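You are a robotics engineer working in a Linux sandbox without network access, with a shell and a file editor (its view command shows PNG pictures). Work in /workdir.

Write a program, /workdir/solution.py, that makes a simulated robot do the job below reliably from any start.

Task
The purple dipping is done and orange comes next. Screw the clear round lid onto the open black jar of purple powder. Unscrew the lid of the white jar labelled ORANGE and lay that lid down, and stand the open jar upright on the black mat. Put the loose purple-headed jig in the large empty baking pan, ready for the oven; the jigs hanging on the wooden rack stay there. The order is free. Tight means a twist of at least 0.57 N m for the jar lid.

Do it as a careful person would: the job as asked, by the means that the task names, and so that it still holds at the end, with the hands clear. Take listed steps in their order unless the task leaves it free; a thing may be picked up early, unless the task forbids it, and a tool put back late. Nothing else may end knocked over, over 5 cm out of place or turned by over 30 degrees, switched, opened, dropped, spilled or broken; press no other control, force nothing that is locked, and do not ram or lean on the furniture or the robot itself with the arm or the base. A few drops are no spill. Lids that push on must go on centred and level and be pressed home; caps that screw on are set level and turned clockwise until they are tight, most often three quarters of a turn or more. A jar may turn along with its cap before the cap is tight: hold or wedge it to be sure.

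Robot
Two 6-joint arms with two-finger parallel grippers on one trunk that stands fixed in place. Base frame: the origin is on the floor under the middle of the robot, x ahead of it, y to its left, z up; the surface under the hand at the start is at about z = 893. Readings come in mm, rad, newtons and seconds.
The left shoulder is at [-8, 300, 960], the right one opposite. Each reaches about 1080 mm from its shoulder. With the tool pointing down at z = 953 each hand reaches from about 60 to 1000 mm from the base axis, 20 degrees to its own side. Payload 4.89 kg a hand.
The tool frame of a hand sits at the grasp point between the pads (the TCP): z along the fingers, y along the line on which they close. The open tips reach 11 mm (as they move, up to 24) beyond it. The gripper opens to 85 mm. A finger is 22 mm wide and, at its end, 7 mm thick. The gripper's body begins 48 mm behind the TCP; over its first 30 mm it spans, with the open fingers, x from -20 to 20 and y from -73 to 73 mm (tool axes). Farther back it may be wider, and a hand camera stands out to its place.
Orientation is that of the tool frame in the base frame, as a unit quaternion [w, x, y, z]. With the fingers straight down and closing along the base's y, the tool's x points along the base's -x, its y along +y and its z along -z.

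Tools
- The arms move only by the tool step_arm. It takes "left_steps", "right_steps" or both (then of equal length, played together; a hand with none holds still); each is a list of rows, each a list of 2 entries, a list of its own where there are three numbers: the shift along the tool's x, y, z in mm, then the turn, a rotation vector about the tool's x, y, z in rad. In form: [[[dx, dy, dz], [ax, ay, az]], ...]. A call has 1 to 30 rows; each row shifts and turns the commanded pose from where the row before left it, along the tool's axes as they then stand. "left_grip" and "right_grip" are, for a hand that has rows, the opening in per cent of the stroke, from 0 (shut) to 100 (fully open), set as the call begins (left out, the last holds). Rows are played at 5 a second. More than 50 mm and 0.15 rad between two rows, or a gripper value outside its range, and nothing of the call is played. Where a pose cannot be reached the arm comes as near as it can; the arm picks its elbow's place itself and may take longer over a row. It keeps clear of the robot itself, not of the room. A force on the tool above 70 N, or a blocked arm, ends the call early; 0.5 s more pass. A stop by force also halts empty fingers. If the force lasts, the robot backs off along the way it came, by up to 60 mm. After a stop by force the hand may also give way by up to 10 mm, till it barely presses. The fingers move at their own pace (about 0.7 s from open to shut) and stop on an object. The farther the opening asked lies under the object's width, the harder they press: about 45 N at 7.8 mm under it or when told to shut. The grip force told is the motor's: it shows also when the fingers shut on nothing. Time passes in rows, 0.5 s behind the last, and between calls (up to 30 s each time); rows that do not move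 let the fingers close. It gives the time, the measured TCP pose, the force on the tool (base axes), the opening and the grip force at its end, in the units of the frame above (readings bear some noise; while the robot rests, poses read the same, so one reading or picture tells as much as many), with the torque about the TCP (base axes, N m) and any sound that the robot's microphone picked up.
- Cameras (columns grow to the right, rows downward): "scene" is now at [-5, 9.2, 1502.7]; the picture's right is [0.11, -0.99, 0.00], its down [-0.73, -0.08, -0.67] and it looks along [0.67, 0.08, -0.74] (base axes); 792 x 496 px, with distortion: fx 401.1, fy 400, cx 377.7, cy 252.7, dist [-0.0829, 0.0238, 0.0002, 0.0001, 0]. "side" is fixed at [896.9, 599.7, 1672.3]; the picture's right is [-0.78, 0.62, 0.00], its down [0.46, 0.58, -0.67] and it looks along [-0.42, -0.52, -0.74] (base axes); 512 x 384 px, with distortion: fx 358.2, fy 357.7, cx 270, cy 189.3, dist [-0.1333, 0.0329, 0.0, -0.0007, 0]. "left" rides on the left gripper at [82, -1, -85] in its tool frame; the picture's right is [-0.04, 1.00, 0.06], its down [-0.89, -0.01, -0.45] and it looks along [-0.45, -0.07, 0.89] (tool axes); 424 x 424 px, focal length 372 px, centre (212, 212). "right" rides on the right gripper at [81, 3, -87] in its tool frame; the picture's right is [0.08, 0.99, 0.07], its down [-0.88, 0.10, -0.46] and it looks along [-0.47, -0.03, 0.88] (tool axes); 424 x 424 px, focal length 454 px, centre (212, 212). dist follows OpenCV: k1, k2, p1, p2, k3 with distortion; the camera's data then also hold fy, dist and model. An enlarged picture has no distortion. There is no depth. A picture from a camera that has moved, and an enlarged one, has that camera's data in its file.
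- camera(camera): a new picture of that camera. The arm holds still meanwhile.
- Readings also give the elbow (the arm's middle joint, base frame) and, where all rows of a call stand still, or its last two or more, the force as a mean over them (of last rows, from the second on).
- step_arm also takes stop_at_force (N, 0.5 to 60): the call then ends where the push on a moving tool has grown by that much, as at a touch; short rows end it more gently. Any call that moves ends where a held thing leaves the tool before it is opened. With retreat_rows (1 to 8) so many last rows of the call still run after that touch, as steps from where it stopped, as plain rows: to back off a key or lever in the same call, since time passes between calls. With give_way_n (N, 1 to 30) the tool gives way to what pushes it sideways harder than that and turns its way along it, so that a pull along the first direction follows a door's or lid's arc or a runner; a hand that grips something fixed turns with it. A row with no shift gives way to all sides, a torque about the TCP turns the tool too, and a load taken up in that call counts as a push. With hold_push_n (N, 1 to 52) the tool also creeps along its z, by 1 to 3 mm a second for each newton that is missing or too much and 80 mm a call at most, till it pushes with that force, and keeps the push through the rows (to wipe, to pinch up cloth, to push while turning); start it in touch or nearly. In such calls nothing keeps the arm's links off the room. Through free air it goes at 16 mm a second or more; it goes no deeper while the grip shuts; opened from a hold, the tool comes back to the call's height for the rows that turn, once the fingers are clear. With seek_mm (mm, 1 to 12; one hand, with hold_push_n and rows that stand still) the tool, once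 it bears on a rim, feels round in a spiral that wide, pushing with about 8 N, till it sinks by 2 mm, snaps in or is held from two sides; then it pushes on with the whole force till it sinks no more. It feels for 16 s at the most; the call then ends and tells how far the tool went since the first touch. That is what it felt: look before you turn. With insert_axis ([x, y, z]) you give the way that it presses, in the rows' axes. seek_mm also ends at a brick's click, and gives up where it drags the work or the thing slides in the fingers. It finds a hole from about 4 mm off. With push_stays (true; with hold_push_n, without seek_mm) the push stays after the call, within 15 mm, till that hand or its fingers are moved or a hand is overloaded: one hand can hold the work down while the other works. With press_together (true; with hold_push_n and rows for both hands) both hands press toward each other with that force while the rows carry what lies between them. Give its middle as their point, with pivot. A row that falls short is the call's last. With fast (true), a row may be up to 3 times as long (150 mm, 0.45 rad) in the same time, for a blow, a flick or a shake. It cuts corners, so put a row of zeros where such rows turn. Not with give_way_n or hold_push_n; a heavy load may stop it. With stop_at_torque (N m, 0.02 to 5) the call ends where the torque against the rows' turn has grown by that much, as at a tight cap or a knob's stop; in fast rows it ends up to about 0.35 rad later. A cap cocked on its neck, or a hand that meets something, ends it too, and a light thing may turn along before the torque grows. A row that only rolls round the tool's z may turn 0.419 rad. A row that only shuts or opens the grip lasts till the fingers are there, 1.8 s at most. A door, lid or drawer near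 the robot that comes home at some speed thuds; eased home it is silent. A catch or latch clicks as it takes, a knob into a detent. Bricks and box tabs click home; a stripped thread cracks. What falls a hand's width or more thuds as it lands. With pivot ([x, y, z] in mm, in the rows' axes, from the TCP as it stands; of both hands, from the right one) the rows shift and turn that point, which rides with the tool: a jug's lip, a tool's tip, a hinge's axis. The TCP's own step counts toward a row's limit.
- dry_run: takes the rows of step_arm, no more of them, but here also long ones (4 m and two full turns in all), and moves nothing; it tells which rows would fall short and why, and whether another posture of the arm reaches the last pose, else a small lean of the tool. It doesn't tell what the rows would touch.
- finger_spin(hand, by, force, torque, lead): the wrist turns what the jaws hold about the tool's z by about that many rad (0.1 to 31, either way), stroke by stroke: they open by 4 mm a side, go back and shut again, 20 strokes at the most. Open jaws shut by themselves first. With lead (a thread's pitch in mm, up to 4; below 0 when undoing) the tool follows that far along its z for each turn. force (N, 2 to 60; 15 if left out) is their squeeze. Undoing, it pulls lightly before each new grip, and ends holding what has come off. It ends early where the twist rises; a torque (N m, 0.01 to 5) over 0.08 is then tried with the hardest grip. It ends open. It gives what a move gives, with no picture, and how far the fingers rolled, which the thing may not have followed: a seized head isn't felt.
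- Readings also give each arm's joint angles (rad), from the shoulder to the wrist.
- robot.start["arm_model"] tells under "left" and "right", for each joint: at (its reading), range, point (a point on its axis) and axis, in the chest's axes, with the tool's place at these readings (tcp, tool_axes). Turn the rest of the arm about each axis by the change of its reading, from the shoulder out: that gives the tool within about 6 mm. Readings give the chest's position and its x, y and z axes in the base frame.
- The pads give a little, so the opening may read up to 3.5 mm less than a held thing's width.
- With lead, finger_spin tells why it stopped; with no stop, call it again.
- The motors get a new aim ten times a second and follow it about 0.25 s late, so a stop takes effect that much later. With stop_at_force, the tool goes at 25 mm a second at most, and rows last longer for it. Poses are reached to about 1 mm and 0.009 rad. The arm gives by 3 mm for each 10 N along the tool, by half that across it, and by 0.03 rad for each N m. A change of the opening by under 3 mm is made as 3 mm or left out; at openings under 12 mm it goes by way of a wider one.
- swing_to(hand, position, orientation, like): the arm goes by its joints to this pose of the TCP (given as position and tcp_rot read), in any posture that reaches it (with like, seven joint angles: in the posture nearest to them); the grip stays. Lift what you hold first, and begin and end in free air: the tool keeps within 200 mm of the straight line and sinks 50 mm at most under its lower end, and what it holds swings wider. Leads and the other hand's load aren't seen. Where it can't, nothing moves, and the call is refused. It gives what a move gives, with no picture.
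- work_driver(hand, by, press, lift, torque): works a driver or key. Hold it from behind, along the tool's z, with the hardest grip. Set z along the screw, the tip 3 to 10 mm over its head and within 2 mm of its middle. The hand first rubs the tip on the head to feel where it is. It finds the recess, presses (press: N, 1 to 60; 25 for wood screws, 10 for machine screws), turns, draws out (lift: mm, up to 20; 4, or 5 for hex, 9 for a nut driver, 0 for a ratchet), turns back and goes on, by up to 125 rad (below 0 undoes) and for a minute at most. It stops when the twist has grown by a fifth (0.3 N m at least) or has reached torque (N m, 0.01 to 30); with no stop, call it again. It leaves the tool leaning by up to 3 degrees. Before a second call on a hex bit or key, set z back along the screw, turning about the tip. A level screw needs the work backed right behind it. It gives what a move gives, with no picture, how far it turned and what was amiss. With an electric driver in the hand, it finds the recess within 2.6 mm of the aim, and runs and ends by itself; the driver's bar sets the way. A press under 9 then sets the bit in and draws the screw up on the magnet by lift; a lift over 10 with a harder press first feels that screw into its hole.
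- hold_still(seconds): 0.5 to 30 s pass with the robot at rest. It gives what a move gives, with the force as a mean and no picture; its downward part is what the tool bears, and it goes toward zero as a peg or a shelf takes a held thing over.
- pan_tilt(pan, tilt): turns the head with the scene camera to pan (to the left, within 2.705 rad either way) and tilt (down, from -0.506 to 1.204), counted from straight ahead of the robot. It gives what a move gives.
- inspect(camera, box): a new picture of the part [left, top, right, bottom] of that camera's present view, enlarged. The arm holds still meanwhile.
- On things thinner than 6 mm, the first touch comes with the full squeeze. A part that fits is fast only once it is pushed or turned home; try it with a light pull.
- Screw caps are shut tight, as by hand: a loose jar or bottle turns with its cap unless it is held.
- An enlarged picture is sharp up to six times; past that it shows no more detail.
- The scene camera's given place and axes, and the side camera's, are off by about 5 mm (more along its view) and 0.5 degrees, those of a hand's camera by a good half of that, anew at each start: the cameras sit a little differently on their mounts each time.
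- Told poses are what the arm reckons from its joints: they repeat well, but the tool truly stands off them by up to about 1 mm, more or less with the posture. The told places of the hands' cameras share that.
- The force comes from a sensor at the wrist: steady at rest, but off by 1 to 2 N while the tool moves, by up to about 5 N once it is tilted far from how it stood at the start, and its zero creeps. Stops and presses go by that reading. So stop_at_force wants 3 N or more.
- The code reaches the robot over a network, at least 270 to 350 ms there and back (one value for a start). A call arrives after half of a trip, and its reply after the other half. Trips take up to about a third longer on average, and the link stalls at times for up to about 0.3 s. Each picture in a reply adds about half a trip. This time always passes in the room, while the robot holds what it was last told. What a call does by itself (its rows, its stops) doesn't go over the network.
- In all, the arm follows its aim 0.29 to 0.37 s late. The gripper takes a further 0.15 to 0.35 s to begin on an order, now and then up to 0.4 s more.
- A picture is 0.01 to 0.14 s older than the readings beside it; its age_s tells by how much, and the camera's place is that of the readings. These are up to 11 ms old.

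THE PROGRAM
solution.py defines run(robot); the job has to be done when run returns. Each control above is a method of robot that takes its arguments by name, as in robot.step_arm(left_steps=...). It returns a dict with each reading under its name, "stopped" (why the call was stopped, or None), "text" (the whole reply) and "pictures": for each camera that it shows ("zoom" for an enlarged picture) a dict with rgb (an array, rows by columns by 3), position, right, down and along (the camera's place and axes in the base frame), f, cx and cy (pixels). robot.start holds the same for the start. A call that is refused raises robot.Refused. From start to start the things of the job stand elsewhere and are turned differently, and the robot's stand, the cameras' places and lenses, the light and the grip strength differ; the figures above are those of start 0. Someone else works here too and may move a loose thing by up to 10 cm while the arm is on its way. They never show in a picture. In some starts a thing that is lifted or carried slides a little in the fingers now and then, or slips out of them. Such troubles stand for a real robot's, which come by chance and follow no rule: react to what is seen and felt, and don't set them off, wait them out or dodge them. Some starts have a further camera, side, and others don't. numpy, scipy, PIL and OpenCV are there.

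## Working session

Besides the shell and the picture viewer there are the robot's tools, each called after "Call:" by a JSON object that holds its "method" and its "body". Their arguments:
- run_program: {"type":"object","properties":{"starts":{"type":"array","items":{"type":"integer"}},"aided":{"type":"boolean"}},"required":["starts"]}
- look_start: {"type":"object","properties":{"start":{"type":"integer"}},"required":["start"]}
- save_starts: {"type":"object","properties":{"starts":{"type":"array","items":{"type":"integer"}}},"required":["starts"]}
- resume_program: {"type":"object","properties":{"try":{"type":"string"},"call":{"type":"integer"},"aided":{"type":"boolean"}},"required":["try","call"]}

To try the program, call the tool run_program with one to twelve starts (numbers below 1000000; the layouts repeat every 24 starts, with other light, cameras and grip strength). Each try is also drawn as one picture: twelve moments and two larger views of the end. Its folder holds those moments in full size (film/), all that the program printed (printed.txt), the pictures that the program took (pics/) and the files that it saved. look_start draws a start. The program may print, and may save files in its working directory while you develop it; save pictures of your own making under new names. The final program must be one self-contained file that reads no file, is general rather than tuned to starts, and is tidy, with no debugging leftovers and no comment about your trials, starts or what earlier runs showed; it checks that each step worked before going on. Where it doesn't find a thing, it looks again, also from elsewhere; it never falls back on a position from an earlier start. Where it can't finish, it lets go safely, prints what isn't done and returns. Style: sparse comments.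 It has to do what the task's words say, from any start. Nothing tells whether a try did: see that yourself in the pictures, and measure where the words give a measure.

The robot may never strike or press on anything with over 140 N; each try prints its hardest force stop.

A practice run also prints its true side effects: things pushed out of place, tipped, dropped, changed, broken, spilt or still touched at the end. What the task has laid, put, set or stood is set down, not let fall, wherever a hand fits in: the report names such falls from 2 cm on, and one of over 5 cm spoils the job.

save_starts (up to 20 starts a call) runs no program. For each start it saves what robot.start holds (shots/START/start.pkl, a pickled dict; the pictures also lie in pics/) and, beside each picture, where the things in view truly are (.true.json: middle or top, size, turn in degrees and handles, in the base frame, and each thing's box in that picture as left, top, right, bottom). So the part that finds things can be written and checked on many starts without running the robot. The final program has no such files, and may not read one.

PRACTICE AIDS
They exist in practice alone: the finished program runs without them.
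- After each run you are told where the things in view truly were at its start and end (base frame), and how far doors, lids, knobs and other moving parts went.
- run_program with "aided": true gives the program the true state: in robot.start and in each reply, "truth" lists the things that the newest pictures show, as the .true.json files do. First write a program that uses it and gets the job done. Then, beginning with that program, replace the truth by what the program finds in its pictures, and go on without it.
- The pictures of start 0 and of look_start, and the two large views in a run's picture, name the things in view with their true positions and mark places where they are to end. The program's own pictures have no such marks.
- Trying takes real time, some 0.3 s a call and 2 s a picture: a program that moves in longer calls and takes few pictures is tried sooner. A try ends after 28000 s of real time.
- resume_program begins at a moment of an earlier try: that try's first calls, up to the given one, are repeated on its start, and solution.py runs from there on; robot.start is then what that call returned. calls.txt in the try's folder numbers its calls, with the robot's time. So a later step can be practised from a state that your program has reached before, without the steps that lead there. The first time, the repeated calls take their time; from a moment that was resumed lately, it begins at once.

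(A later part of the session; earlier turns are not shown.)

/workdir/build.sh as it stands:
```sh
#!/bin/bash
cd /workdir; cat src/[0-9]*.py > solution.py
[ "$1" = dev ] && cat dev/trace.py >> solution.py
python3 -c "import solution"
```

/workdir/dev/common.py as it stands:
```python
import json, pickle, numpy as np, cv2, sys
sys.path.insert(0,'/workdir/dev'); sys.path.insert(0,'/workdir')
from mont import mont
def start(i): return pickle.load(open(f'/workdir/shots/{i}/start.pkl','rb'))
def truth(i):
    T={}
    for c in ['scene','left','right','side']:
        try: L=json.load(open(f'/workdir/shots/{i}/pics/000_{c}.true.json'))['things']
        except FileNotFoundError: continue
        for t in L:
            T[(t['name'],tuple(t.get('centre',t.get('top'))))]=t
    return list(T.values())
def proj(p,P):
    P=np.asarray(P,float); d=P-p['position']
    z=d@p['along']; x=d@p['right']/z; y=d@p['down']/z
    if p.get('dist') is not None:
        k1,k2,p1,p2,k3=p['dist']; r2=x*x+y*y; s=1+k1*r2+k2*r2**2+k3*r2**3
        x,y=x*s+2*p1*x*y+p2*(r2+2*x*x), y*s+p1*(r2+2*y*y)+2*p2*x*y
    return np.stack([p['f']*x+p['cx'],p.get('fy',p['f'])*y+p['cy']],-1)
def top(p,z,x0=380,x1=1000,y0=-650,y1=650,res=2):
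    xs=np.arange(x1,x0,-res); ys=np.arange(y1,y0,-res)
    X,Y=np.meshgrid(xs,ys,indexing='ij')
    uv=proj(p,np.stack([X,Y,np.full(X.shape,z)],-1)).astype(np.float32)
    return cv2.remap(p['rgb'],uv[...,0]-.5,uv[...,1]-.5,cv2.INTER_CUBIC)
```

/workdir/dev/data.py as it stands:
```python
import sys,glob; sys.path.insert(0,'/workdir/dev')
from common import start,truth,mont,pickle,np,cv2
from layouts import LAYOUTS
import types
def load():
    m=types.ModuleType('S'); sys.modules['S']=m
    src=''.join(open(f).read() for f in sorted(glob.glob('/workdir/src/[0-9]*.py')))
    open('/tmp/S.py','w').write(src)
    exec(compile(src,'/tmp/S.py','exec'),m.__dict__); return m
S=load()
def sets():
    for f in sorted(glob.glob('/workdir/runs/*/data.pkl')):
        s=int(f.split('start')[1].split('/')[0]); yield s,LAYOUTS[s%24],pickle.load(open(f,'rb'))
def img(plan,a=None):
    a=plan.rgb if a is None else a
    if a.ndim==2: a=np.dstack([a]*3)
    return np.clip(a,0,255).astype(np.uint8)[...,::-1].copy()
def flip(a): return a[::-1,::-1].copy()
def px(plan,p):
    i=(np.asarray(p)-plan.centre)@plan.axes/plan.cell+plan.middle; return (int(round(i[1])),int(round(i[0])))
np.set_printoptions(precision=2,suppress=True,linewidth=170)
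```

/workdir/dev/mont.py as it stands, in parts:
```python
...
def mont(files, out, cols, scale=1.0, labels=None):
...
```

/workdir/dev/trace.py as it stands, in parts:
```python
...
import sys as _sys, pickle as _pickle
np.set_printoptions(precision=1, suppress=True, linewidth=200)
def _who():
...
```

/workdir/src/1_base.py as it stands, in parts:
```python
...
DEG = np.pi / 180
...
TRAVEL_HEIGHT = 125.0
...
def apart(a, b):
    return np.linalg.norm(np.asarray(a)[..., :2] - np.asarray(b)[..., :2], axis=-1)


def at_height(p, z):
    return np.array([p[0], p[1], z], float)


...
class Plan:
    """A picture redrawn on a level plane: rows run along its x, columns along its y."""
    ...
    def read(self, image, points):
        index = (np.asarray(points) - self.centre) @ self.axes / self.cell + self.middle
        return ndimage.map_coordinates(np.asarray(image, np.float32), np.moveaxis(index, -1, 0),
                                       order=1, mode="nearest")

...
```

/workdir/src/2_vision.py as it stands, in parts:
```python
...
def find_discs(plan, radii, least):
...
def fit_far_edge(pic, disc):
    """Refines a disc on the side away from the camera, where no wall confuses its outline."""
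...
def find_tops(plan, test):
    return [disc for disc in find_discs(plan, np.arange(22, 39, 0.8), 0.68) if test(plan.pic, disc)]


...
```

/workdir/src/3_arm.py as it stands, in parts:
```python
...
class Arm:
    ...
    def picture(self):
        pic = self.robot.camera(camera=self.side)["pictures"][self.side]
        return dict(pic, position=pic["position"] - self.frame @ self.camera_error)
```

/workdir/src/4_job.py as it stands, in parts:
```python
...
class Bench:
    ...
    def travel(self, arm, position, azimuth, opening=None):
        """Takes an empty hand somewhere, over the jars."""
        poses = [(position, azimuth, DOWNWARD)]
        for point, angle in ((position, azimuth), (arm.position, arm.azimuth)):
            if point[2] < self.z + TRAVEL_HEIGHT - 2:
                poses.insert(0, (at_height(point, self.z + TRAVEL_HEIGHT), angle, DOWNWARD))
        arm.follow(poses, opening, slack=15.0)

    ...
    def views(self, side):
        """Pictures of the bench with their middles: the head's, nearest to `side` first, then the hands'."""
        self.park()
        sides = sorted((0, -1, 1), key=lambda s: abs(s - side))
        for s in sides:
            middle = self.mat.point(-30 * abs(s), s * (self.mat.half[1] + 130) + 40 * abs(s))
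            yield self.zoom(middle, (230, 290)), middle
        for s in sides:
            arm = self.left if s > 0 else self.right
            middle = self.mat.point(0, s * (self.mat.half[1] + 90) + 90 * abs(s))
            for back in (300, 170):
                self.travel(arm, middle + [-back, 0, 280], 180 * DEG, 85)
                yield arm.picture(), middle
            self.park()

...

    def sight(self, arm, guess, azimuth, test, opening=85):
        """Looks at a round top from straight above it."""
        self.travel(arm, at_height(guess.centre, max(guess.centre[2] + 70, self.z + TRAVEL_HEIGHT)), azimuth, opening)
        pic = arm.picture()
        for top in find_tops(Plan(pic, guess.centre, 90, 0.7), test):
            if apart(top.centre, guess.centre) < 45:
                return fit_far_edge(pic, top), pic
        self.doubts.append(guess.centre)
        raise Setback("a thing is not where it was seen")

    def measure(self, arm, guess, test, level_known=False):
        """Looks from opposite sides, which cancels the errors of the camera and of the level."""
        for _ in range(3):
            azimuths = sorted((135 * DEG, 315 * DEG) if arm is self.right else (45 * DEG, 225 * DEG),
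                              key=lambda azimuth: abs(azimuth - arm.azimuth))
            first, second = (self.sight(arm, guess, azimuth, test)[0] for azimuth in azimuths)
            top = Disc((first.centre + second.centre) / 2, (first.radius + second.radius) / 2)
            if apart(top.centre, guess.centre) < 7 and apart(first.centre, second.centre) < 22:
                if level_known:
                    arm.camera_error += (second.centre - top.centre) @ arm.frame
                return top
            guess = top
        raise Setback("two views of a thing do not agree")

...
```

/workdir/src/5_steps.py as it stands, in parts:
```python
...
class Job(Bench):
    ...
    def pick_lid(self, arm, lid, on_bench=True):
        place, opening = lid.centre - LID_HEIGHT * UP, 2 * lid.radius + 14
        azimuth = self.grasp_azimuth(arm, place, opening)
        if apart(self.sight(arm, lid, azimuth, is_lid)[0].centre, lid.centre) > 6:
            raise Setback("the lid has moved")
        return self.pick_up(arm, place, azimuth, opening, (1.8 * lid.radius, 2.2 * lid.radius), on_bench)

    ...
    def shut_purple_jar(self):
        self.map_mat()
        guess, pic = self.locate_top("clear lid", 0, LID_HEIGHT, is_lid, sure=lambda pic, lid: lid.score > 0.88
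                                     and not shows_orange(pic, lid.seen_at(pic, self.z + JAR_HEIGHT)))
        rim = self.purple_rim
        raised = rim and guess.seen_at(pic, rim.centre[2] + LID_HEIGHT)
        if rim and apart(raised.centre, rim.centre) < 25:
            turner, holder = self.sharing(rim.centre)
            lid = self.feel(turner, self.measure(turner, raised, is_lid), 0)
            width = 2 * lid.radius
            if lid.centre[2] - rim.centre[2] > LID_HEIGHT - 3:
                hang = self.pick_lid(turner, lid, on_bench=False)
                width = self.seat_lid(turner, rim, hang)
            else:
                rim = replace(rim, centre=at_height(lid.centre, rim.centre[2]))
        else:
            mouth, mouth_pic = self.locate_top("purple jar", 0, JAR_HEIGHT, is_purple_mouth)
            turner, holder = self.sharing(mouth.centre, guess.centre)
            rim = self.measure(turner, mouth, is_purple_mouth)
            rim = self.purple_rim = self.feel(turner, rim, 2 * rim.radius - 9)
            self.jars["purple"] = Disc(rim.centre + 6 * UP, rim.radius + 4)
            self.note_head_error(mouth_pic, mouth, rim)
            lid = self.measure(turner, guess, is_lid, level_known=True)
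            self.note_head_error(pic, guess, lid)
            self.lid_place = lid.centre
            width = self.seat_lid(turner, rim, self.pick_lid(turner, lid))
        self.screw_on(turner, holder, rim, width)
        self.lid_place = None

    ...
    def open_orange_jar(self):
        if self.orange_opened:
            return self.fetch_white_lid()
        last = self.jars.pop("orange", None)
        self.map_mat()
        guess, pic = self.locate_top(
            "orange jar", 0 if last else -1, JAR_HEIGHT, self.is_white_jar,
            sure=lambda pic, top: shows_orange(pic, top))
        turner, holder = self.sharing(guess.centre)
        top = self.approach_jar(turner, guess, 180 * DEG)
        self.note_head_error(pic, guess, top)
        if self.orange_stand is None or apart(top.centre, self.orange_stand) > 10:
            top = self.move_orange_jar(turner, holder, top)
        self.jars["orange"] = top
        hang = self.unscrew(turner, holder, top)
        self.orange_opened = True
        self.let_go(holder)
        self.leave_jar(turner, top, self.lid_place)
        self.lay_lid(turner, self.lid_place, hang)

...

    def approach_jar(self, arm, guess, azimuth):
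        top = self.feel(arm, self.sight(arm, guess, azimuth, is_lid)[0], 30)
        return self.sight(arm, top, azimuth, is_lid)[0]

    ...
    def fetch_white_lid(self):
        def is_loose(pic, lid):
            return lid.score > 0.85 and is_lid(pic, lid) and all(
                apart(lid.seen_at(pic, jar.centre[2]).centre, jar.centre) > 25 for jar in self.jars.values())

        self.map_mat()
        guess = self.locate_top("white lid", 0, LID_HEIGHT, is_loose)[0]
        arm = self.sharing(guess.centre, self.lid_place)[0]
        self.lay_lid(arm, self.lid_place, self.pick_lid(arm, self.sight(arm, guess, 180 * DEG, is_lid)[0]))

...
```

```bash
cd /workdir && head -108 runs/010_start0/printed.txt | cut -c1-150 | sed 's/  */ /g'; python3 - <<'E'
import sys; sys.path.insert(0,'dev')
from data import *
P=pickle.load(open('runs/010_start0/pics.pkl','rb'))
print(len(P))
mont([cv2.resize(p['rgb'][...,::-1],(424,424*p['rgb'].shape[0]//p['rgb'].shape[1])) for n,w,p in P[8:28]],'view/a.png',5,.85,[f'{i+8} {n} {w[:30]}' for i,(n,w,p) in enumerate(P[8:28])])
E
```

```text
 7.5 l park<survey [ 329.6 479.8 1185.8] az 180 gap 85.2/0 F [ 0.2 -0.1 -0.2] Tz 0.01 
 9.9 r park<survey [ 329.2 -430. 1185.4] az 180 gap 85.2/0 F [-0.7 0.5 -0.2] Tz 0.02 
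 22.8 r survey [ 528.2 37.7 1068.3] az 180 gap 0.0/33 F [-0.8 0.1 0.3] Tz 0.00 
 27.8 r survey [527.7 40.4 990.2] az 180 gap 0.0/33 F [-0.2 -0.5 1.1] Tz 0.00 
 36.8 r survey [598.1 43.2 919.1] az 180 gap 0.0/35 F [-0.2 -0.1 1.1] Tz 0.01 STOP
 41.0 r park<survey [ 332.3 -428.8 1175.7] az 180 gap 85.2/0 F [-1.2 0.7 0. ] Tz 0.00 
* survey None 894.60 Rect[ 630. -113.2 894.6] [371.1 466.8] -2 s0.75
* locate clear lid Disc[516.9 -41.7 905.6] r33.2 s0.99 pic 
* locate purple jar Disc[ 541.6 -178.2 960.6] r30.8 s0.92 pic 
 51.9 r travel<sight<<genexpr> [ 541.7 -180.9 1026.9] az 135 gap 85.2/0 F [-0.2 -0.3 -0.3] Tz -0.02 
* sight Disc[ 523.8 -176.7 960.6] r29.8 s0.88 pic 
 58.3 r travel<sight<<genexpr> [ 541.8 -177.9 1032.3] az 315 gap 85.2/0 F [-0.4 0.2 0.6] Tz -0.01 
* sight Disc[ 520.8 -165.7 960.6] r29.9 s1.00 pic 
 60.1 r travel<sight<<genexpr> [ 522.4 -172. 1030.6] az 315 gap 85.2/0 F [-0.2 0.3 -0.3] Tz 0.02 
* sight Disc[ 521.2 -166. 960.6] r29.9 s1.00 pic 
 66.3 r travel<sight<<genexpr> [ 522.5 -171.8 1030.6] az 135 gap 85.2/0 F [0. 0.5 0.6] Tz 0.00 
* sight Disc[ 524.8 -176.9 960.6] r29.7 s0.92 pic 
* measure Disc[ 523. -171.5 960.6] r29.8 s0.00 
 68.8 r feel<shut_purple_jar [ 522.8 -170.9 1003.4] az 135 gap 50.4/0 F [-0.4 1. 0.6] Tz 0.02 
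 70.2 r touch<feel<shut_purple_jar [ 522.6 -171.6 996.4] az 135 gap 50.4/0 F [0.1 0.3 0.6] Tz 0.01 
 73.2 r touch<feel<shut_purple_jar [ 523.1 -171.6 986. ] az 135 gap 50.4/0 F [-0.8 0.5 1.3] Tz 0.03 STOP
 74.3 r feel<shut_purple_jar [ 523. -171.5 993.7] az 135 gap 50.4/0 F [-0.6 0. -0.7] Tz 0.02 
* feel Disc[ 523. -171.5 964.8] r29.8 s0.00 
 77.0 r travel<sight<<genexpr> [ 517.2 -42.7 1020.2] az 135 gap 85.2/0 F [-1.1 0.3 0.7] Tz 0.02 
* sight Disc[504.8 -43.9 905.6] r32.8 s1.00 pic 
 84.1 r travel<sight<<genexpr> [ 517.1 -41.9 1020.3] az 315 gap 85.2/0 F [ 0.2 -0.1 0.2] Tz 0.00 
* sight Disc[504.3 -36.3 905.6] r32.7 s1.00 pic 
 85.9 r travel<sight<<genexpr> [ 504.2 -40.2 1019. ] az 315 gap 85.2/0 F [-0.4 0.4 0.1] Tz 0.00 
* sight Disc[504.4 -36.1 905.6] r32.8 s1.00 pic 
 92.1 r travel<sight<<genexpr> [ 504.4 -40.1 1019.3] az 135 gap 85.2/0 F [0.2 0.3 0.6] Tz 0.00 
* sight Disc[504.6 -43.9 905.6] r32.8 s1.00 pic 
* measure Disc[504.5 -40. 905.6] r32.8 s0.00 
 94.9 r travel<sight<pick_lid [ 504.3 -40.2 1019.3] az 180 gap 85.2/0 F [-0.7 0.2 -0.2] Tz 0.00 
* sight Disc[504.4 -39.8 905.6] r32.7 s1.00 pic 
 96.9 r pick_up<pick_lid<shut_purple_jar [504.9 -40.6 942.7] az 180 gap 79.2/0 F [-0.2 0.3 0.3] Tz 0.00 
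 99.0 r touch<pick_up<pick_lid [503.9 -40.5 913.8] az 180 gap 79.2/0 F [-0.5 0.3 0.5] Tz 0.00 
 101.4 r touch<pick_up<pick_lid [504.9 -40.2 908.5] az 180 gap 79.2/0 F [-1.3 -0.6 2.6] Tz 0.05 STOP
 102.7 r pick_up<pick_lid<shut_purple_jar [504.8 -40.1 913.3] az 180 gap 79.2/0 F [-0.5 -0.2 0.2] Tz 0.01 
 105.2 r grip<take<pick_up [504.4 -40. 913.6] az 180 gap 65.7/45 F [-0.4 0.2 -0.2] Tz 0.00 
* pick_up 19.00 
 108.5 r seat_lid<shut_purple_jar [ 522.4 -172.1 997.4] az 180 gap 65.7/45 F [-0.1 0.2 -0.2] Tz 0.00 
 112.5 r touch<seat_lid<shut_purple_jar [ 522.5 -171.8 977.8] az 180 gap 65.7/45 F [0.6 0.7 2. ] Tz 0.01 STOP
 114.1 r grip<screw_on<shut_purple_jar [ 522.5 -171.8 977.8] az 180 gap 78.0/0 F [0.6 0.5 1.7] Tz 0.01 
 116.9 r screw_on<shut_purple_jar [ 522.7 -171.8 978.3] az 246 gap 78.0/0 F [-0.6 0.9 0.9] Tz 0.03 
* plan_hold 30 4.29 
 121.7 l hold<screw_on<shut_purple_jar [ 551.8 -105.4 954.7] az 246 gap 85.2/0 F [ 2.2 -3.7 3. ] Tz -0.47 
 125.6 l hold<screw_on<shut_purple_jar [ 525.5 -165. 927.4] az 246 gap 85.2/0 F [ 2.4 -3.2 3.2] Tz -0.47 
 128.0 l grip<take<hold [ 525.5 -164.9 927.4] az 246 gap 56.4/44 F [ 1.9 -3.3 3.2] Tz -0.43 
 129.2 r grip<regrip<screw_on [ 522.7 -171.8 978.2] az 246 gap 78.0/0 F [0. 0.9 1.2] Tz 0.02 
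 130.9 r regrip<screw_on<shut_purple_jar [ 522.5 -171.8 979.3] az 274 gap 78.0/0 F [0.1 0.7 0.3] Tz 0.01 
 133.2 r grip<take<regrip [ 522.5 -171.8 979.4] az 274 gap 65.3/43 F [-0.1 0. 0.4] Tz 0.01 
 139.2 r screw_on<shut_purple_jar [ 522.4 -171.7 978.9] az 218 gap 65.3/45 F [-0.1 -0.9 3.8] Tz 0.01 
 140.8 r grip<regrip<screw_on [ 522.6 -171.7 977.7] az 218 gap 78.0/0 F [-0.1 -0.4 0.8] Tz 0.02 
 143.2 r regrip<screw_on<shut_purple_jar [ 522.5 -171.7 978.5] az 274 gap 78.0/0 F [0.5 0.5 0.6] Tz 0.01 
 145.4 r grip<take<regrip [ 522.6 -171.7 978.6] az 274 gap 64.7/45 F [0.4 0.4 0.8] Tz 0.00 
 151.3 r screw_on<shut_purple_jar [ 522.5 -171.6 978.1] az 218 gap 64.7/45 F [-0.1 -0.9 4.7] Tz 0.02 
 152.9 r grip<regrip<screw_on [ 522.4 -171.6 976.9] az 218 gap 77.6/0 F [0.5 0. 0.7] Tz -0.02 
 155.2 r regrip<screw_on<shut_purple_jar [ 522.4 -171.7 978.2] az 274 gap 77.6/0 F [-0.1 0.9 -0.1] Tz 0.00 
 157.7 r grip<take<regrip [ 522.5 -171.7 978.5] az 274 gap 64.7/44 F [0.1 0.9 0.3] Tz 0.00 
 163.6 r screw_on<shut_purple_jar [ 522.5 -171.7 978. ] az 218 gap 64.7/44 F [0.1 1.8 3.9] Tz 0.02 
 165.2 r grip<regrip<screw_on [ 522.6 -171.6 977.1] az 218 gap 77.6/0 F [0.3 0.5 1.3] Tz -0.01 
 167.6 r regrip<screw_on<shut_purple_jar [ 522.3 -171.6 979. ] az 274 gap 77.6/0 F [-0.2 1. 0.5] Tz 0.00 
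 170.0 r grip<take<regrip [ 522.4 -171.5 979.4] az 274 gap 65.3/45 F [-0.2 0.7 2.4] Tz 0.00 
 176.0 r screw_on<shut_purple_jar [ 522.7 -171.5 978.9] az 218 gap 65.3/45 F [-0.5 1. 3.9] Tz 0.01 
 177.5 r grip<regrip<screw_on [ 522.8 -171.4 977.8] az 218 gap 78.0/0 F [-0.3 1.4 0.3] Tz 0.02 
 179.9 r regrip<screw_on<shut_purple_jar [ 522.4 -172.1 978.5] az 274 gap 78.0/0 F [-0.3 0.7 0.1] Tz -0.01 
 182.3 r grip<take<regrip [ 522.6 -172. 978.6] az 274 gap 65.7/44 F [-0.1 1. 0.7] Tz 0.01 
 187.8 r screw_on<shut_purple_jar [ 522. -171.9 978.2] az 227 gap 65.7/45 F [-0.2 0.5 1.9] Tz 0.03 STOP
 >> stopped in row 24 (right hand): the torque grew by the amount asked; the commanded pose is now the measured one
 189.3 r grip<regrip<tighten [ 522.1 -171.9 978.2] az 227 gap 78.4/0 F [-0.1 0.4 0.2] Tz 0.00 
 191.3 r regrip<tighten<screw_on [ 522.7 -171.9 978.4] az 260 gap 78.4/0 F [-0.1 0.1 -0.3] Tz 0.01 
 193.7 r grip<take<regrip [ 522.5 -171.8 978.8] az 260 gap 65.3/44 F [-0.1 0.4 0. ] Tz 0.00 
 195.2 r tighten<screw_on<shut_purple_jar [ 522.3 -171.8 978.8] az 260 gap 65.3/45 F [-0.8 -0.8 -0.2] Tz 0.20 
 196.9 r tighten<screw_on<shut_purple_jar [ 522.2 -171.9 978.8] az 259 gap 65.3/45 F [-2.7 -0.7 0.6] Tz 0.61 
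 198.4 r tighten<screw_on<shut_purple_jar [ 521.9 -171.9 978.8] az 258 gap 65.3/45 F [-3.5 -0.9 0.2] Tz 0.97 
 200.0 r grip<tighten<screw_on [ 522.9 -171.8 978.8] az 257 gap 78.0/0 F [-0.8 -0.1 -0.1] Tz -0.01 
The purple jar is shut with 0.97 N m.
 203.1 r park<let_go<clear_hands [ 327.8 -428.6 1173.3] az 180 gap 85.2/0 F [0.4 0.9 0.6] Tz -0.01 
 204.7 l grip<let_go<clear_hands [ 525.5 -164.8 927.4] az 246 gap 85.2/0 F [ 2.2 -3.9 3.2] Tz -0.49 
 206.7 l let_go<clear_hands [ 551.9 -106. 955.5] az 246 gap 85.2/0 F [ 1.8 -4. 2.8] Tz -0.47 
 211.1 l park<let_go<clear_hands [ 330. 478.9 1176.6] az 180 gap 85.2/0 F [-0.6 0. -0.8] Tz 0.01 
* locate orange jar Disc[ 597.7 -399.5 960.6] r34.0 s0.99 pic 
 220.4 r travel<sight<approach_jar [ 598.1 -399.4 1030.8] az 180 gap 85.2/0 F [0. 0.7 0.4] Tz 0.02 
Setback in open_orange_jar: a thing is not where it was seen
 224.5 r park<let_go<clear_hands [ 330.2 -431.5 1175.7] az 180 gap 85.2/0 F [-0.4 0.6 0.2] Tz 0.00 
 234.6 r travel<views<locate [ 310.1 -342.6 1174. ] az 180 gap 85.2/0 F [-0.3 0.2 0. ] Tz 0.01 
 238.0 r travel<views<locate [ 439.6 -342.3 1173.9] az 180 gap 85.2/0 F [-0.2 1.2 0.5] Tz 0.01 
 241.9 r park<views<locate [ 329.5 -430. 1174.9] az 180 gap 85.2/0 F [-0.4 0.8 -0.1] Tz 0.00 
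 244.5 r travel<views<locate [ 317.4 -109.7 1175.2] az 180 gap 85.2/0 F [ 0.1 0.4 -0.3] Tz 0.00 
 247.9 r travel<views<locate [ 446. -109.2 1175.1] az 180 gap 85.2/0 F [0.5 0.9 0.4] Tz 0.00 
 252.5 r park<views<locate [ 330.5 -430.1 1173.8] az 180 gap 85.2/0 F [ 0.3 1.2 -0.6] Tz 0.01 
 254.3 l travel<views<locate [ 328.4 303.8 1174.6] az 180 gap 85.2/0 F [-0.2 0.4 -0.2] Tz 0.01 
 257.0 l travel<views<locate [ 460.1 302.9 1174.6] az 180 gap 85.2/0 F [-0.1 0.4 -0.4] Tz 0.01 
 260.1 l park<views<locate [ 330.6 480.6 1174.9] az 180 gap 85.2/0 F [-0.4 -0.3 -0.2] Tz 0.01 
* locate orange jar Disc[ 599. -399.5 960.6] r34.8 s0.99 pic 
 262.5 r travel<sight<approach_jar [ 598.7 -398.3 1030. ] az 180 gap 85.2/0 F [-0.5 0.3 0.4] Tz 0.02 
Setback in open_orange_jar: a thing is not where it was seen
 265.7 r park<let_go<clear_hands [ 328.9 -430.2 1173.6] az 180 gap 85.2/0 F [-0.1 1.2 0.2] Tz 0.01 
 275.1 r travel<views<locate [ 309.3 -343.1 1174.9] az 180 gap 85.2/0 F [ 0.5 -0.1 0.2] Tz -0.01 
 278.6 r travel<views<locate [ 438.8 -343.2 1175.5] az 180 gap 85.2/0 F [-0.1 0.4 0.9] Tz 0.00 
 282.4 r park<views<locate [ 330.7 -430.4 1173.9] az 180 gap 85.2/0 F [-0.2 -0.2 0.1] Tz 0.00 
 285.1 r travel<views<locate [ 315.7 -109. 1173.5] az 180 gap 85.2/0 F [-0.6 0.5 0.3] Tz 0.02 
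 288.5 r travel<views<locate [ 446.3 -108.5 1175. ] az 180 gap 85.2/0 F [-0.6 0.4 -0.1] Tz 0.01 
 293.1 r park<views<locate [ 329.2 -430.3 1174.7] az 180 gap 85.2/0 F [-0.8 1.1 -0.1] Tz 0.00 
 294.9 l travel<views<locate [ 328.6 303.3 1174.8] az 180 gap 85.2/0 F [-0.1 0.5 -0.4] Tz 0.01 
 297.6 l travel<views<locate [ 460.2 304.1 1173.8] az 180 gap 85.2/0 F [-0.6 0.9 0.3] Tz 0.00 
 300.9 l park<views<locate [ 329.9 479.5 1175. ] az 180 gap 85.2/0 F [0. 0.1 0.2] Tz 0.01 
* locate orange jar Disc[ 598.8 -399.5 960.6] r34.0 s0.99 pic 
71
```

View /workdir/view/a.png

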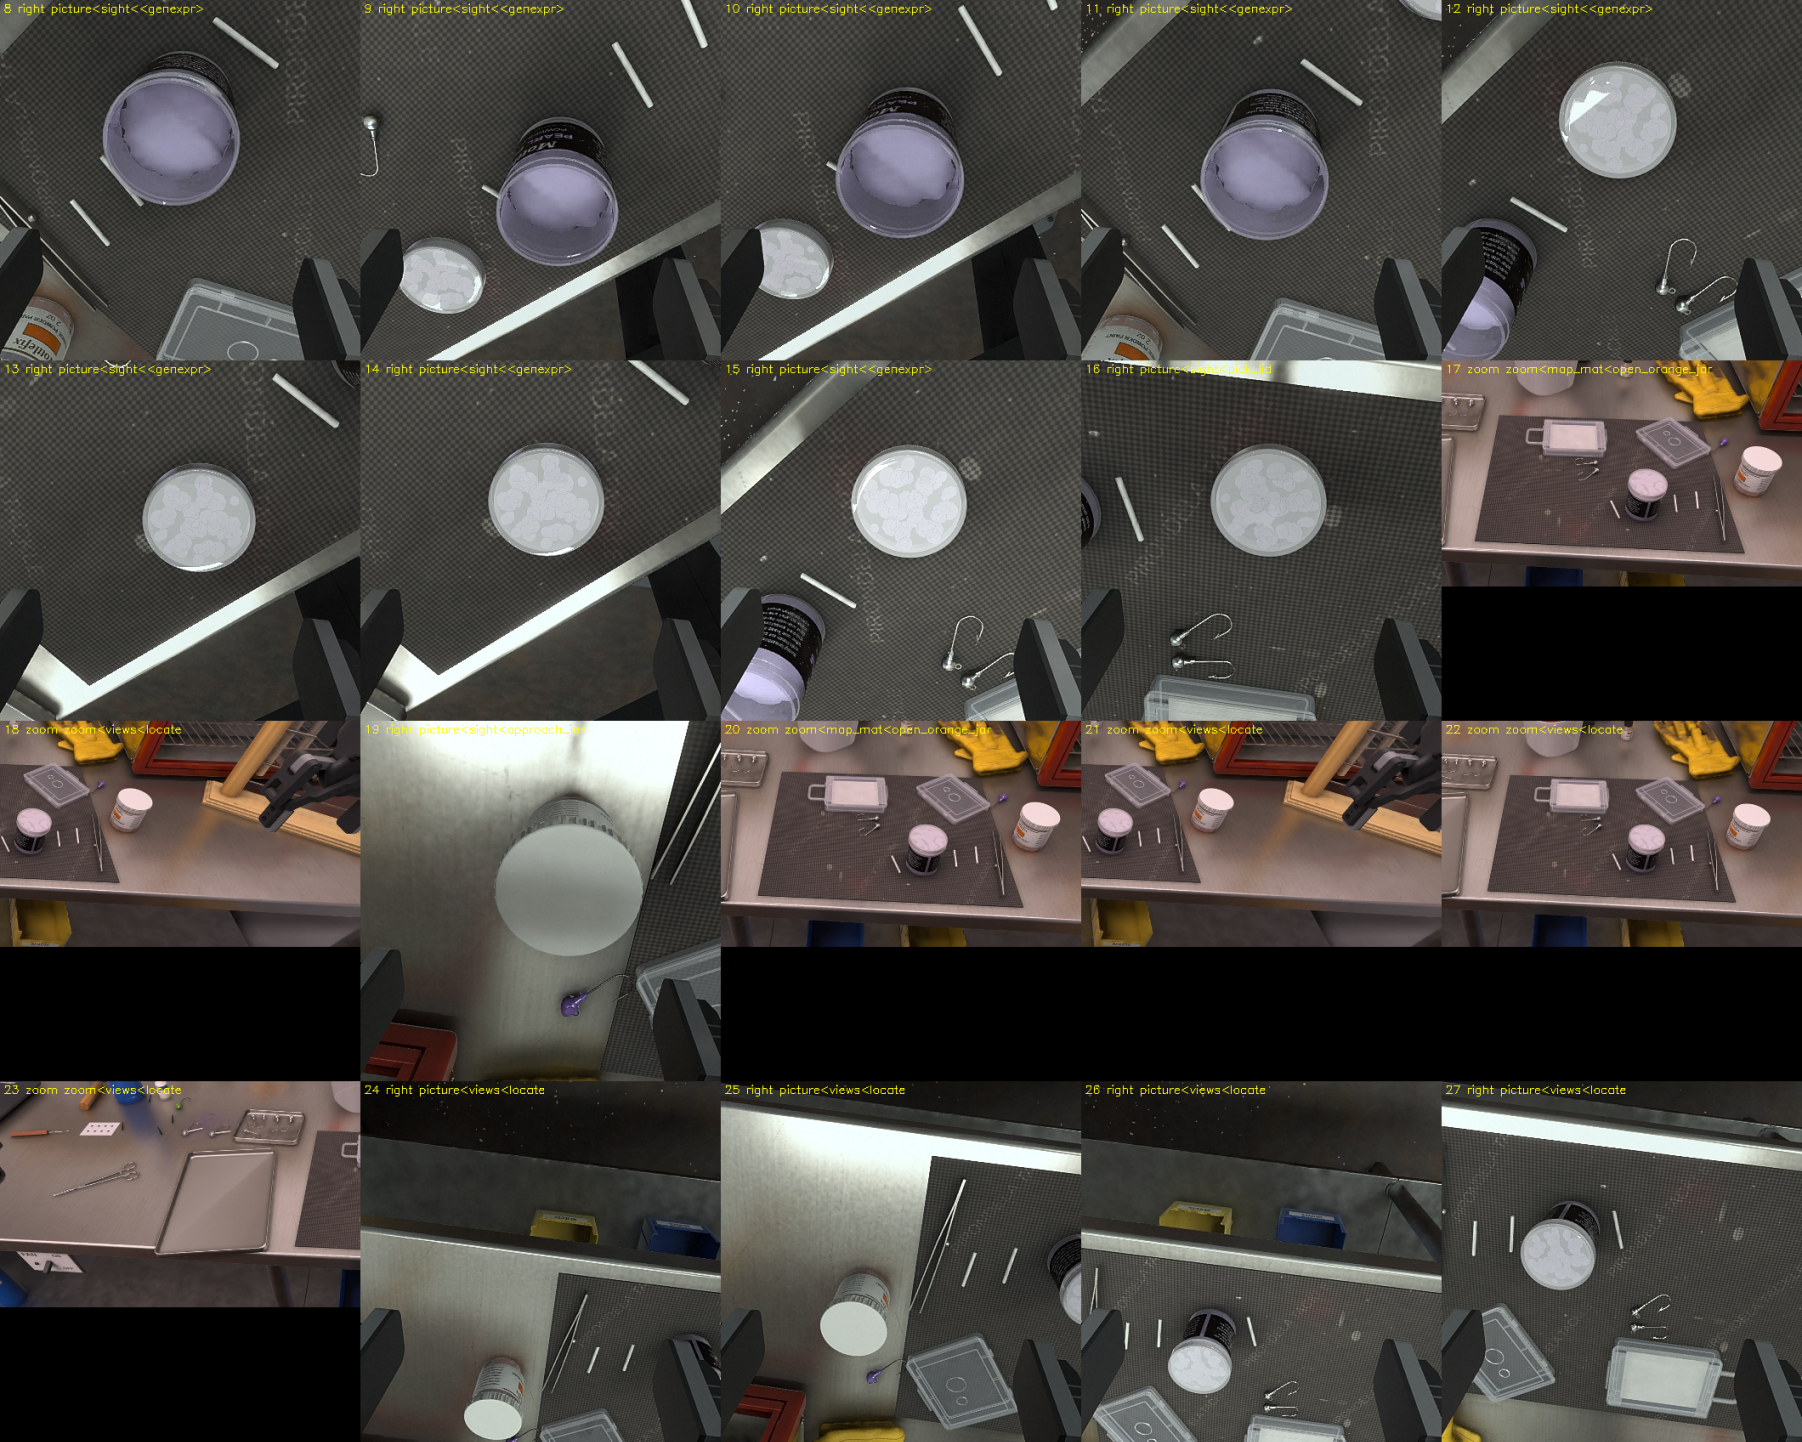

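```bash
cd /workdir && python3 - <<'E'
s=open('src/4_job.py').read()
s=s.replace('''    def sight(self, arm, guess, azimuth, test, opening=85):
        """Looks at a round top from straight above it."""
        self.travel(arm, at_height(guess.centre, max(guess.centre[2] + 70, self.z + TRAVEL_HEIGHT)), azimuth, opening)
        pic = arm.picture()
        for top in find_tops(Plan(pic, guess.centre, 90, 0.7), test):
            if apart(top.centre, guess.centre) < 45:
                return fit_far_edge(pic, top), pic
''','''    def sight(self, arm, guess, azimuth, test=None):
        """Looks at a round top from straight above it."""
        self.travel(arm, at_height(guess.centre, max(guess.centre[2] + 70, self.z + TRAVEL_HEIGHT)), azimuth, 85)
        pic = arm.picture()
        for top in find_tops(Plan(pic, guess.centre, 90, 0.7), test):
            if apart(top.centre, guess.centre) < 45 and abs(top.radius - guess.radius) < 4.5:
                return fit_far_edge(pic, top)
''')
s=s.replace('def measure(self, arm, guess, test, level_known','def measure(self, arm, guess, test=None, level_known').replace('self.sight(arm, guess, azimuth, test)[0] for','self.sight(arm, guess, azimuth, test) for').replace('for back in (300, 170)','for back in (190, 90)')
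open('src/4_job.py','w').write(s)
s=open('src/2_vision.py').read()
s=s.replace('''    return [disc for disc in find_discs(plan, np.arange(22, 39, 0.8), 0.68) if test(plan.pic, disc)]''','''    return [disc for disc in find_discs(plan, np.arange(22, 39, 0.8), 0.66) if not test or test(plan.pic, disc)]''')
open('src/2_vision.py','w').write(s)
s=open('src/5_steps.py').read()
s=s.replace('azimuth, is_lid)[0]','azimuth)').replace('180 * DEG, is_lid)[0]','180 * DEG)').replace('raised, is_lid)','raised)').replace('guess, is_lid, level_known','guess, level_known')
open('src/5_steps.py','w').write(s)
s=open('dev/trace.py').read()
s=s.replace('''np.set_printoptions''','''import builtins as _b, re as _re
_log=open('trace.txt','w')
def print(*a):
    t=' '.join(str(x) for x in a); _log.write(_re.sub(r'  +',' ',t).replace('[ ','[')+'\\n'); _log.flush()
    if t[0] not in ' *': _b.print(t[:200])
np.set_printoptions''',1)
open('dev/trace.py','w').write(s)
E
./build.sh dev; rm -f trace.txt
```

```text
(no output)
```

Call:
{"method": "run_program", "body": {"starts": [0,4,6,12]}}

```text
start 0: the program ran to its end; ended at 428 s after 170 calls; force stops 0; side effects: none; picture: runs/011_start0/film.png
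truly, at the start (base frame, mm): powder paint jar middle [523.0, -172.0, 930.0], turned 94.0 degrees; powder paint jar middle [591.0, -389.0, 928.0], turned -175.0 degrees; black bench mat top [616.0, -109.0, 895.0], turned 178.0 degrees; freshly painted jig middle [704.0, -356.0, 898.0], turned 179.0 degrees; baking pan middle [562.0, 284.0, 901.0], turned 6.0 degrees; jar lid middle [591.0, -389.0, 960.0], turned -175.0 degrees; jar lid middle [505.0, -41.0, 901.0], turned 178.0 degrees; tweezers leg middle [518.0, -316.0, 900.0], turned to -0.0 degrees (shut 0.0, open 4.0); long tweezers middle [529.0, -310.0, 900.0], turned -11.0 degrees; spare masking pin middle [547.0, -278.0, 897.0], turned -99.0 degrees; spare masking pin middle [538.0, -237.0, 897.0], turned -96.0 degrees; spare masking pin middle [520.0, -125.0, 897.0], turned -75.0 degrees; ball jig middle [610.0, -80.0, 899.0], turned -138.0 degrees; ball jig middle [644.0, -78.0, 899.0], turned -176.0 degrees; bench mat middle [616.0, -110.0, 894.0], turned 178.0 degrees; foam-lined jig box lid middle [708.0, -60.0, 918.0], turned to -0.0 degrees (shut 0.0, open 150.0)
truly, at the end (base frame, mm): powder paint jar middle [522.0, -160.0, 930.0], turned 122.0 degrees; powder paint jar middle [495.0, 59.0, 930.0], turned -175.0 degrees; black bench mat top [615.0, -109.0, 895.0], turned 178.0 degrees; freshly painted jig middle [562.0, 290.0, 901.0], turned 174.0 degrees; baking pan middle [562.0, 284.0, 901.0], turned 6.0 degrees; tweezers leg middle [518.0, -316.0, 900.0], turned to -0.0 degrees (shut 0.0, open 4.0); long tweezers middle [529.0, -310.0, 900.0], turned -11.0 degrees; jar lid middle [591.0, -388.0, 898.0], turned 74.0 degrees; spare masking pin middle [547.0, -278.0, 897.0], turned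 -99.0 degrees; jar lid middle [522.0, -160.0, 963.0], turned -64.0 degrees; spare masking pin middle [538.0, -237.0, 897.0], turned -96.0 degrees; forceps handle middle [607.0, 553.0, 895.0], turned to -0.0 degrees (shut 0.0, open 30.0); locking forceps middle [618.0, 579.0, 895.0], turned 122.0 degrees; jig with eyes middle [642.0, -710.0, 1239.0], turned 149.0 degrees; fan switch middle [447.0, 639.0, 801.0], turned to -0.0 degrees (shut 0.0, open 50.0)
truly, parts that move: tweezers leg turns from 0 (shut) to 4 (open) degrees: -0 at the start, -0 to -0 on the way, -0 at the end; foam-lined jig box lid turns from 0 (shut) to 150 (open) degrees: -0 at the start, -0 to -0 on the way, -0 at the end; flat parts box lid turns from 0 (shut) to 150 (open) degrees: -0 at the start, -0 to -0 on the way, -0 at the end; forceps handle turns from 0 (shut) to 30 (open) degrees: -0 at the start, -0 to -0 on the way, -0 at the end; fan switch turns from 0 (shut) to 50 (open) degrees: -0 at the start, -0 to -0 on the way, -0 at the end; left oven door turns from 0 (shut) to 105 (open) degrees: 0 at the start, 0 to 0 on the way, 0 at the end
The purple jar is shut with 0.91 N m.
The hands are not clear: the right hand fell short

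start 4: the program ran to its end; ended at 609 s after 252 calls; force stops 0; side effects: none; picture: runs/011_start4/film.png
truly, at the start (base frame, mm): powder paint jar middle [620.0, 225.0, 1043.0], turned 62.0 degrees; powder paint jar middle [697.0, -279.0, 1040.0], turned -169.0 degrees; black bench mat top [667.0, 28.0, 1008.0], turned -175.0 degrees; freshly painted jig middle [778.0, -210.0, 1010.0], turned -174.0 degrees; baking pan middle [570.0, 392.0, 1014.0], turned 14.0 degrees; jar lid middle [548.0, 81.0, 1013.0], turned -175.0 degrees; spare masking pin middle [574.0, 0.0, 1009.0], turned -67.0 degrees; ball jig middle [657.0, 56.0, 1011.0], turned -131.0 degrees; bench mat middle [667.0, 27.0, 1006.0], turned -174.0 degrees; ball jig middle [691.0, 62.0, 1011.0], turned -169.0 degrees; foam-lined jig box lid middle [752.0, 89.0, 1032.0], turned to -0.0 degrees (shut 0.0, open 150.0); hard foam pad middle [751.0, 94.0, 1018.0], turned -174.0 degrees; foam-lined jig box middle [749.0, 113.0, 1017.0], turned -174.0 degrees; long tweezers middle [621.0, -177.0, 1013.0], turned 19.0 degrees; tweezers leg middle [613.0, -188.0, 1013.0], turned to -0.0 degrees (shut 0.0, open 4.0); spare masking pin middle [606.0, -109.0, 1009.0], turned -88.0 degrees
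truly, at the end (base frame, mm): powder paint jar middle [623.0, 227.0, 1043.0], turned 55.0 degrees; powder paint jar middle [581.0, -43.0, 1043.0], turned -169.0 degrees; black bench mat top [667.0, 28.0, 1008.0], turned -175.0 degrees; freshly painted jig middle [586.0, 467.0, 1014.0], turned 179.0 degrees; baking pan middle [589.0, 475.0, 1014.0], turned 14.0 degrees; forceps handle middle [552.0, 678.0, 1007.0], turned to -0.0 degrees (shut 0.0, open 30.0); locking forceps middle [532.0, 700.0, 1007.0], turned -176.0 degrees; jar lid middle [623.0, 227.0, 1075.0], turned -86.0 degrees
truly, parts that move: foam-lined jig box lid turns from 0 (shut) to 150 (open) degrees: -0 at the start, -0 to -0 on the way, -0 at the end; tweezers leg turns from 0 (shut) to 4 (open) degrees: -0 at the start, -0 to -0 on the way, -0 at the end; forceps handle turns from 0 (shut) to 30 (open) degrees: -0 at the start, -0 to -0 on the way, -0 at the end; flat parts box lid turns from 0 (shut) to 150 (open) degrees: -0 at the start, -0 to -0 on the way, -0 at the end; left oven door turns from 0 (shut) to 105 (open) degrees: 0 at the start, 0 to 0 on the way, 0 at the end
Setback in shut_purple_jar: a thing is not where it was seen
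Setback in shut_purple_jar: a thing is not where it was seen
The purple jar is shut with 0.98 N m.
Setback in open_orange_jar: stopped in row 14 (left hand): the force on the tool changed by as much as was asked; the commanded pose now lies on the row's line, as far along as the tool got

start 6: the program ran to its end; ended at 589 s after 221 calls; force stops 0; side effects: none; picture: runs/011_start6/film.png
truly, at the start (base frame, mm): powder paint jar middle [598.0, 161.0, 786.0], turned 92.0 degrees; powder paint jar middle [698.0, -222.0, 784.0], turned -167.0 degrees; black bench mat top [652.0, 37.0, 756.0], turned -174.0 degrees; freshly painted jig middle [760.0, -167.0, 758.0], turned -173.0 degrees; baking pan middle [538.0, 401.0, 760.0], turned -83.0 degrees; left oven door middle [819.0, -381.0, 901.0], turned to 0.0 degrees (shut 0.0, open 105.0); jig with eyes middle [750.0, -478.0, 1047.0], turned 157.0 degrees; jar lid middle [698.0, -222.0, 812.0], turned -167.0 degrees; jig with eyes middle [708.0, -578.0, 1047.0], turned 157.0 degrees; powder paint jar middle [960.0, -378.0, 1067.0], turned -162.0 degrees; jar lid middle [960.0, -378.0, 1095.0], turned -162.0 degrees; skirted bass jig middle [951.0, -378.0, 1120.0], turned -174.0 degrees; wooden jig rack middle [692.0, -604.0, 967.0], turned -113.0 degrees; right oven door middle [840.0, -575.0, 901.0], turned to 0.0 degrees (shut 0.0, open 105.0); tweezers leg middle [580.0, -144.0, 760.0], turned to -0.0 degrees (shut 0.0, open 4.0); long tweezers middle [588.0, -135.0, 759.0], turned 10.0 degrees
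truly, at the end (base frame, mm): powder paint jar middle [591.0, 166.0, 786.0], turned 94.0 degrees; powder paint jar middle [640.0, -4.0, 786.0], turned -167.0 degrees; black bench mat top [652.0, 37.0, 756.0], turned -174.0 degrees; freshly painted jig middle [533.0, 391.0, 760.0], turned -174.0 degrees; baking pan middle [538.0, 401.0, 760.0], turned -83.0 degrees; forceps handle middle [552.0, 613.0, 755.0], turned to -0.0 degrees (shut 0.0, open 30.0); locking forceps middle [536.0, 632.0, 755.0], turned -176.0 degrees; jig with eyes middle [708.0, -578.0, 1047.0], turned 157.0 degrees; jig with eyes middle [689.0, -625.0, 1047.0], turned 157.0 degrees; fan switch middle [414.0, 660.0, 676.0], turned to -0.0 degrees (shut 0.0, open 50.0); wooden jig rack middle [692.0, -604.0, 967.0], turned -113.0 degrees; jig with eyes middle [750.0, -478.0, 1047.0], turned 157.0 degrees; fire extinguisher middle [504.0, -811.0, 965.0], turned -174.0 degrees
truly, parts that move: left oven door turns from 0 (shut) to 105 (open) degrees: 0 at the start, 0 to 0 on the way, 0 at the end; right oven door turns from 0 (shut) to 105 (open) degrees: 0 at the start, 0 to 0 on the way, 0 at the end; tweezers leg turns from 0 (shut) to 4 (open) degrees: -0 at the start, -0 to -0 on the way, -0 at the end; forceps handle turns from 0 (shut) to 30 (open) degrees: -0 at the start, -0 to -0 on the way, -0 at the end; fan switch turns from 0 (shut) to 50 (open) degrees: -0 at the start, -0 to -0 on the way, -0 at the end; foam-lined jig box lid turns from 0 (shut) to 150 (open) degrees: -0 at the start, -0 to -0 on the way, -0 at the end; flat parts box lid turns from 0 (shut) to 150 (open) degrees: -0 at the start, -0 to -0 on the way, -0 at the end
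The purple jar is shut with 1.20 N m.
The hands are not clear: the right hand fell short
Setback in open_orange_jar: stopped in row 14 (left hand): the force on the tool changed by as much as was asked; the commanded pose now lies on the row's line, as far along as the tool got
Setback in open_orange_jar: stopped in row 15 (left hand): the force on the tool changed by as much as was asked; the commanded pose now lies on the row's line, as far along as the tool got
Setback in open_orange_jar: stopped in row 14 (left hand): the force on the tool changed by as much as was asked; the commanded pose now lies on the row's line, as far along as the tool got
Setback in open_orange_jar: stopped in row 14 (left hand): the force on the tool changed by as much as was asked; the commanded pose now lies on the row's line, as far along as the tool got
Setback in open_orange_jar: stopped in row 14 (left hand): the force on the tool changed by as much as was asked; the commanded pose now lies on the row's line, as far along as the tool got
Not done: opening the orange jar on the mat.

start 12: the program ran to its end; ended at 765 s after 305 calls; force stops 0; side effects: pin was pushed out of place; picture: runs/011_start12/film.png
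truly, at the start (base frame, mm): powder paint jar middle [508.0, -27.0, 846.0], turned -40.0 degrees; powder paint jar middle [641.0, -226.0, 842.0], turned 176.0 degrees; black bench mat top [619.0, 28.0, 813.0], turned -174.0 degrees; freshly painted jig middle [728.0, -183.0, 815.0], turned -173.0 degrees; baking pan middle [504.0, 394.0, 818.0], turned -164.0 degrees; jar lid middle [641.0, -226.0, 872.0], turned 176.0 degrees; jig with eyes middle [715.0, -509.0, 1126.0], turned 157.0 degrees; tweezers leg middle [543.0, -158.0, 817.0], turned to -0.0 degrees (shut 0.0, open 4.0); long tweezers middle [550.0, -150.0, 817.0], turned 10.0 degrees; spare masking pin middle [578.0, -133.0, 814.0], turned -91.0 degrees; jar lid middle [511.0, 76.0, 818.0], turned -174.0 degrees; spare masking pin middle [564.0, -97.0, 814.0], turned -88.0 degrees; left oven door middle [788.0, -408.0, 968.0], turned to 0.0 degrees (shut 0.0, open 105.0); foam-lined jig box lid middle [695.0, 84.0, 833.0], turned to -0.0 degrees (shut 0.0, open 150.0); ball jig middle [610.0, 54.0, 816.0], turned -131.0 degrees; jig with eyes middle [671.0, -612.0, 1126.0], turned 157.0 degrees
truly, at the end (base frame, mm): powder paint jar middle [507.0, -36.0, 845.0], turned -41.0 degrees; powder paint jar middle [653.0, -25.0, 845.0], turned 176.0 degrees; black bench mat top [619.0, 29.0, 813.0], turned -174.0 degrees; freshly painted jig middle [510.0, 391.0, 818.0], turned 178.0 degrees; baking pan middle [504.0, 394.0, 818.0], turned -164.0 degrees; forceps handle middle [492.0, 614.0, 812.0], turned to -0.0 degrees (shut 0.0, open 30.0); locking forceps middle [487.0, 640.0, 812.0], turned 153.0 degrees; jig with eyes middle [671.0, -612.0, 1126.0], turned 157.0 degrees; jig with eyes middle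 [715.0, -509.0, 1126.0], turned 157.0 degrees; jig with eyes middle [650.0, -660.0, 1126.0], turned 157.0 degrees; wooden jig rack middle [654.0, -639.0, 1039.0], turned -113.0 degrees; extinguisher strap middle [473.0, -814.0, 1045.0], turned to 0.0 degrees (shut 0.0, open 110.0); fan switch middle [376.0, 680.0, 727.0], turned to -0.0 degrees (shut 0.0, open 50.0); tweezers leg middle [543.0, -158.0, 817.0], turned to -0.0 degrees (shut 0.0, open 4.0); long tweezers middle [550.0, -150.0, 817.0], turned 10.0 degrees
truly, parts that move: tweezers leg turns from 0 (shut) to 4 (open) degrees: -0 at the start, -0 to -0 on the way, -0 at the end; left oven door turns from 0 (shut) to 105 (open) degrees: 0 at the start, 0 to 0 on the way, 0 at the end; foam-lined jig box lid turns from 0 (shut) to 150 (open) degrees: -0 at the start, -0 to -0 on the way, -0 at the end; forceps handle turns from 0 (shut) to 30 (open) degrees: -0 at the start, -0 to -0 on the way, -0 at the end; flat parts box lid turns from 0 (shut) to 150 (open) degrees: -0 at the start, -0 to -0 on the way, -0 at the end; extinguisher strap turns from 0 (shut) to 110 (open) degrees: 0 at the start, 0 to 0 on the way, 0 at the end; fan switch turns from 0 (shut) to 50 (open) degrees: -0 at the start, -0 to -0 on the way, -0 at the end
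Setback in shut_purple_jar: the lid did not go over the neck
The purple jar is shut with 1.21 N m.
Setback in open_orange_jar: stopped in row 14 (left hand): the force on the tool changed by as much as was asked; the commanded pose now lies on the row's line, as far along as the tool got
Setback in open_orange_jar: stopped in row 14 (left hand): the force on the tool changed by as much as was asked; the commanded pose now lies on the row's line, as far along as the tool got
Setback in open_orange_jar: stopped in row 14 (left hand): the force on the tool changed by as much as was asked; the commanded pose now lies on the row's line, as far along as the tool got
Setback in open_orange_jar: stopped in row 15 (left hand): the force on the tool changed by as much as was asked; the commanded pose now lies on the row's line, as far along as the tool got
Setback in open_orange_jar: stopped in row 15 (left hand): the force on the tool changed by as much as was asked; the commanded pose now lies on the row's line, as far along as the tool got
Not done: opening the orange jar on the mat.
```

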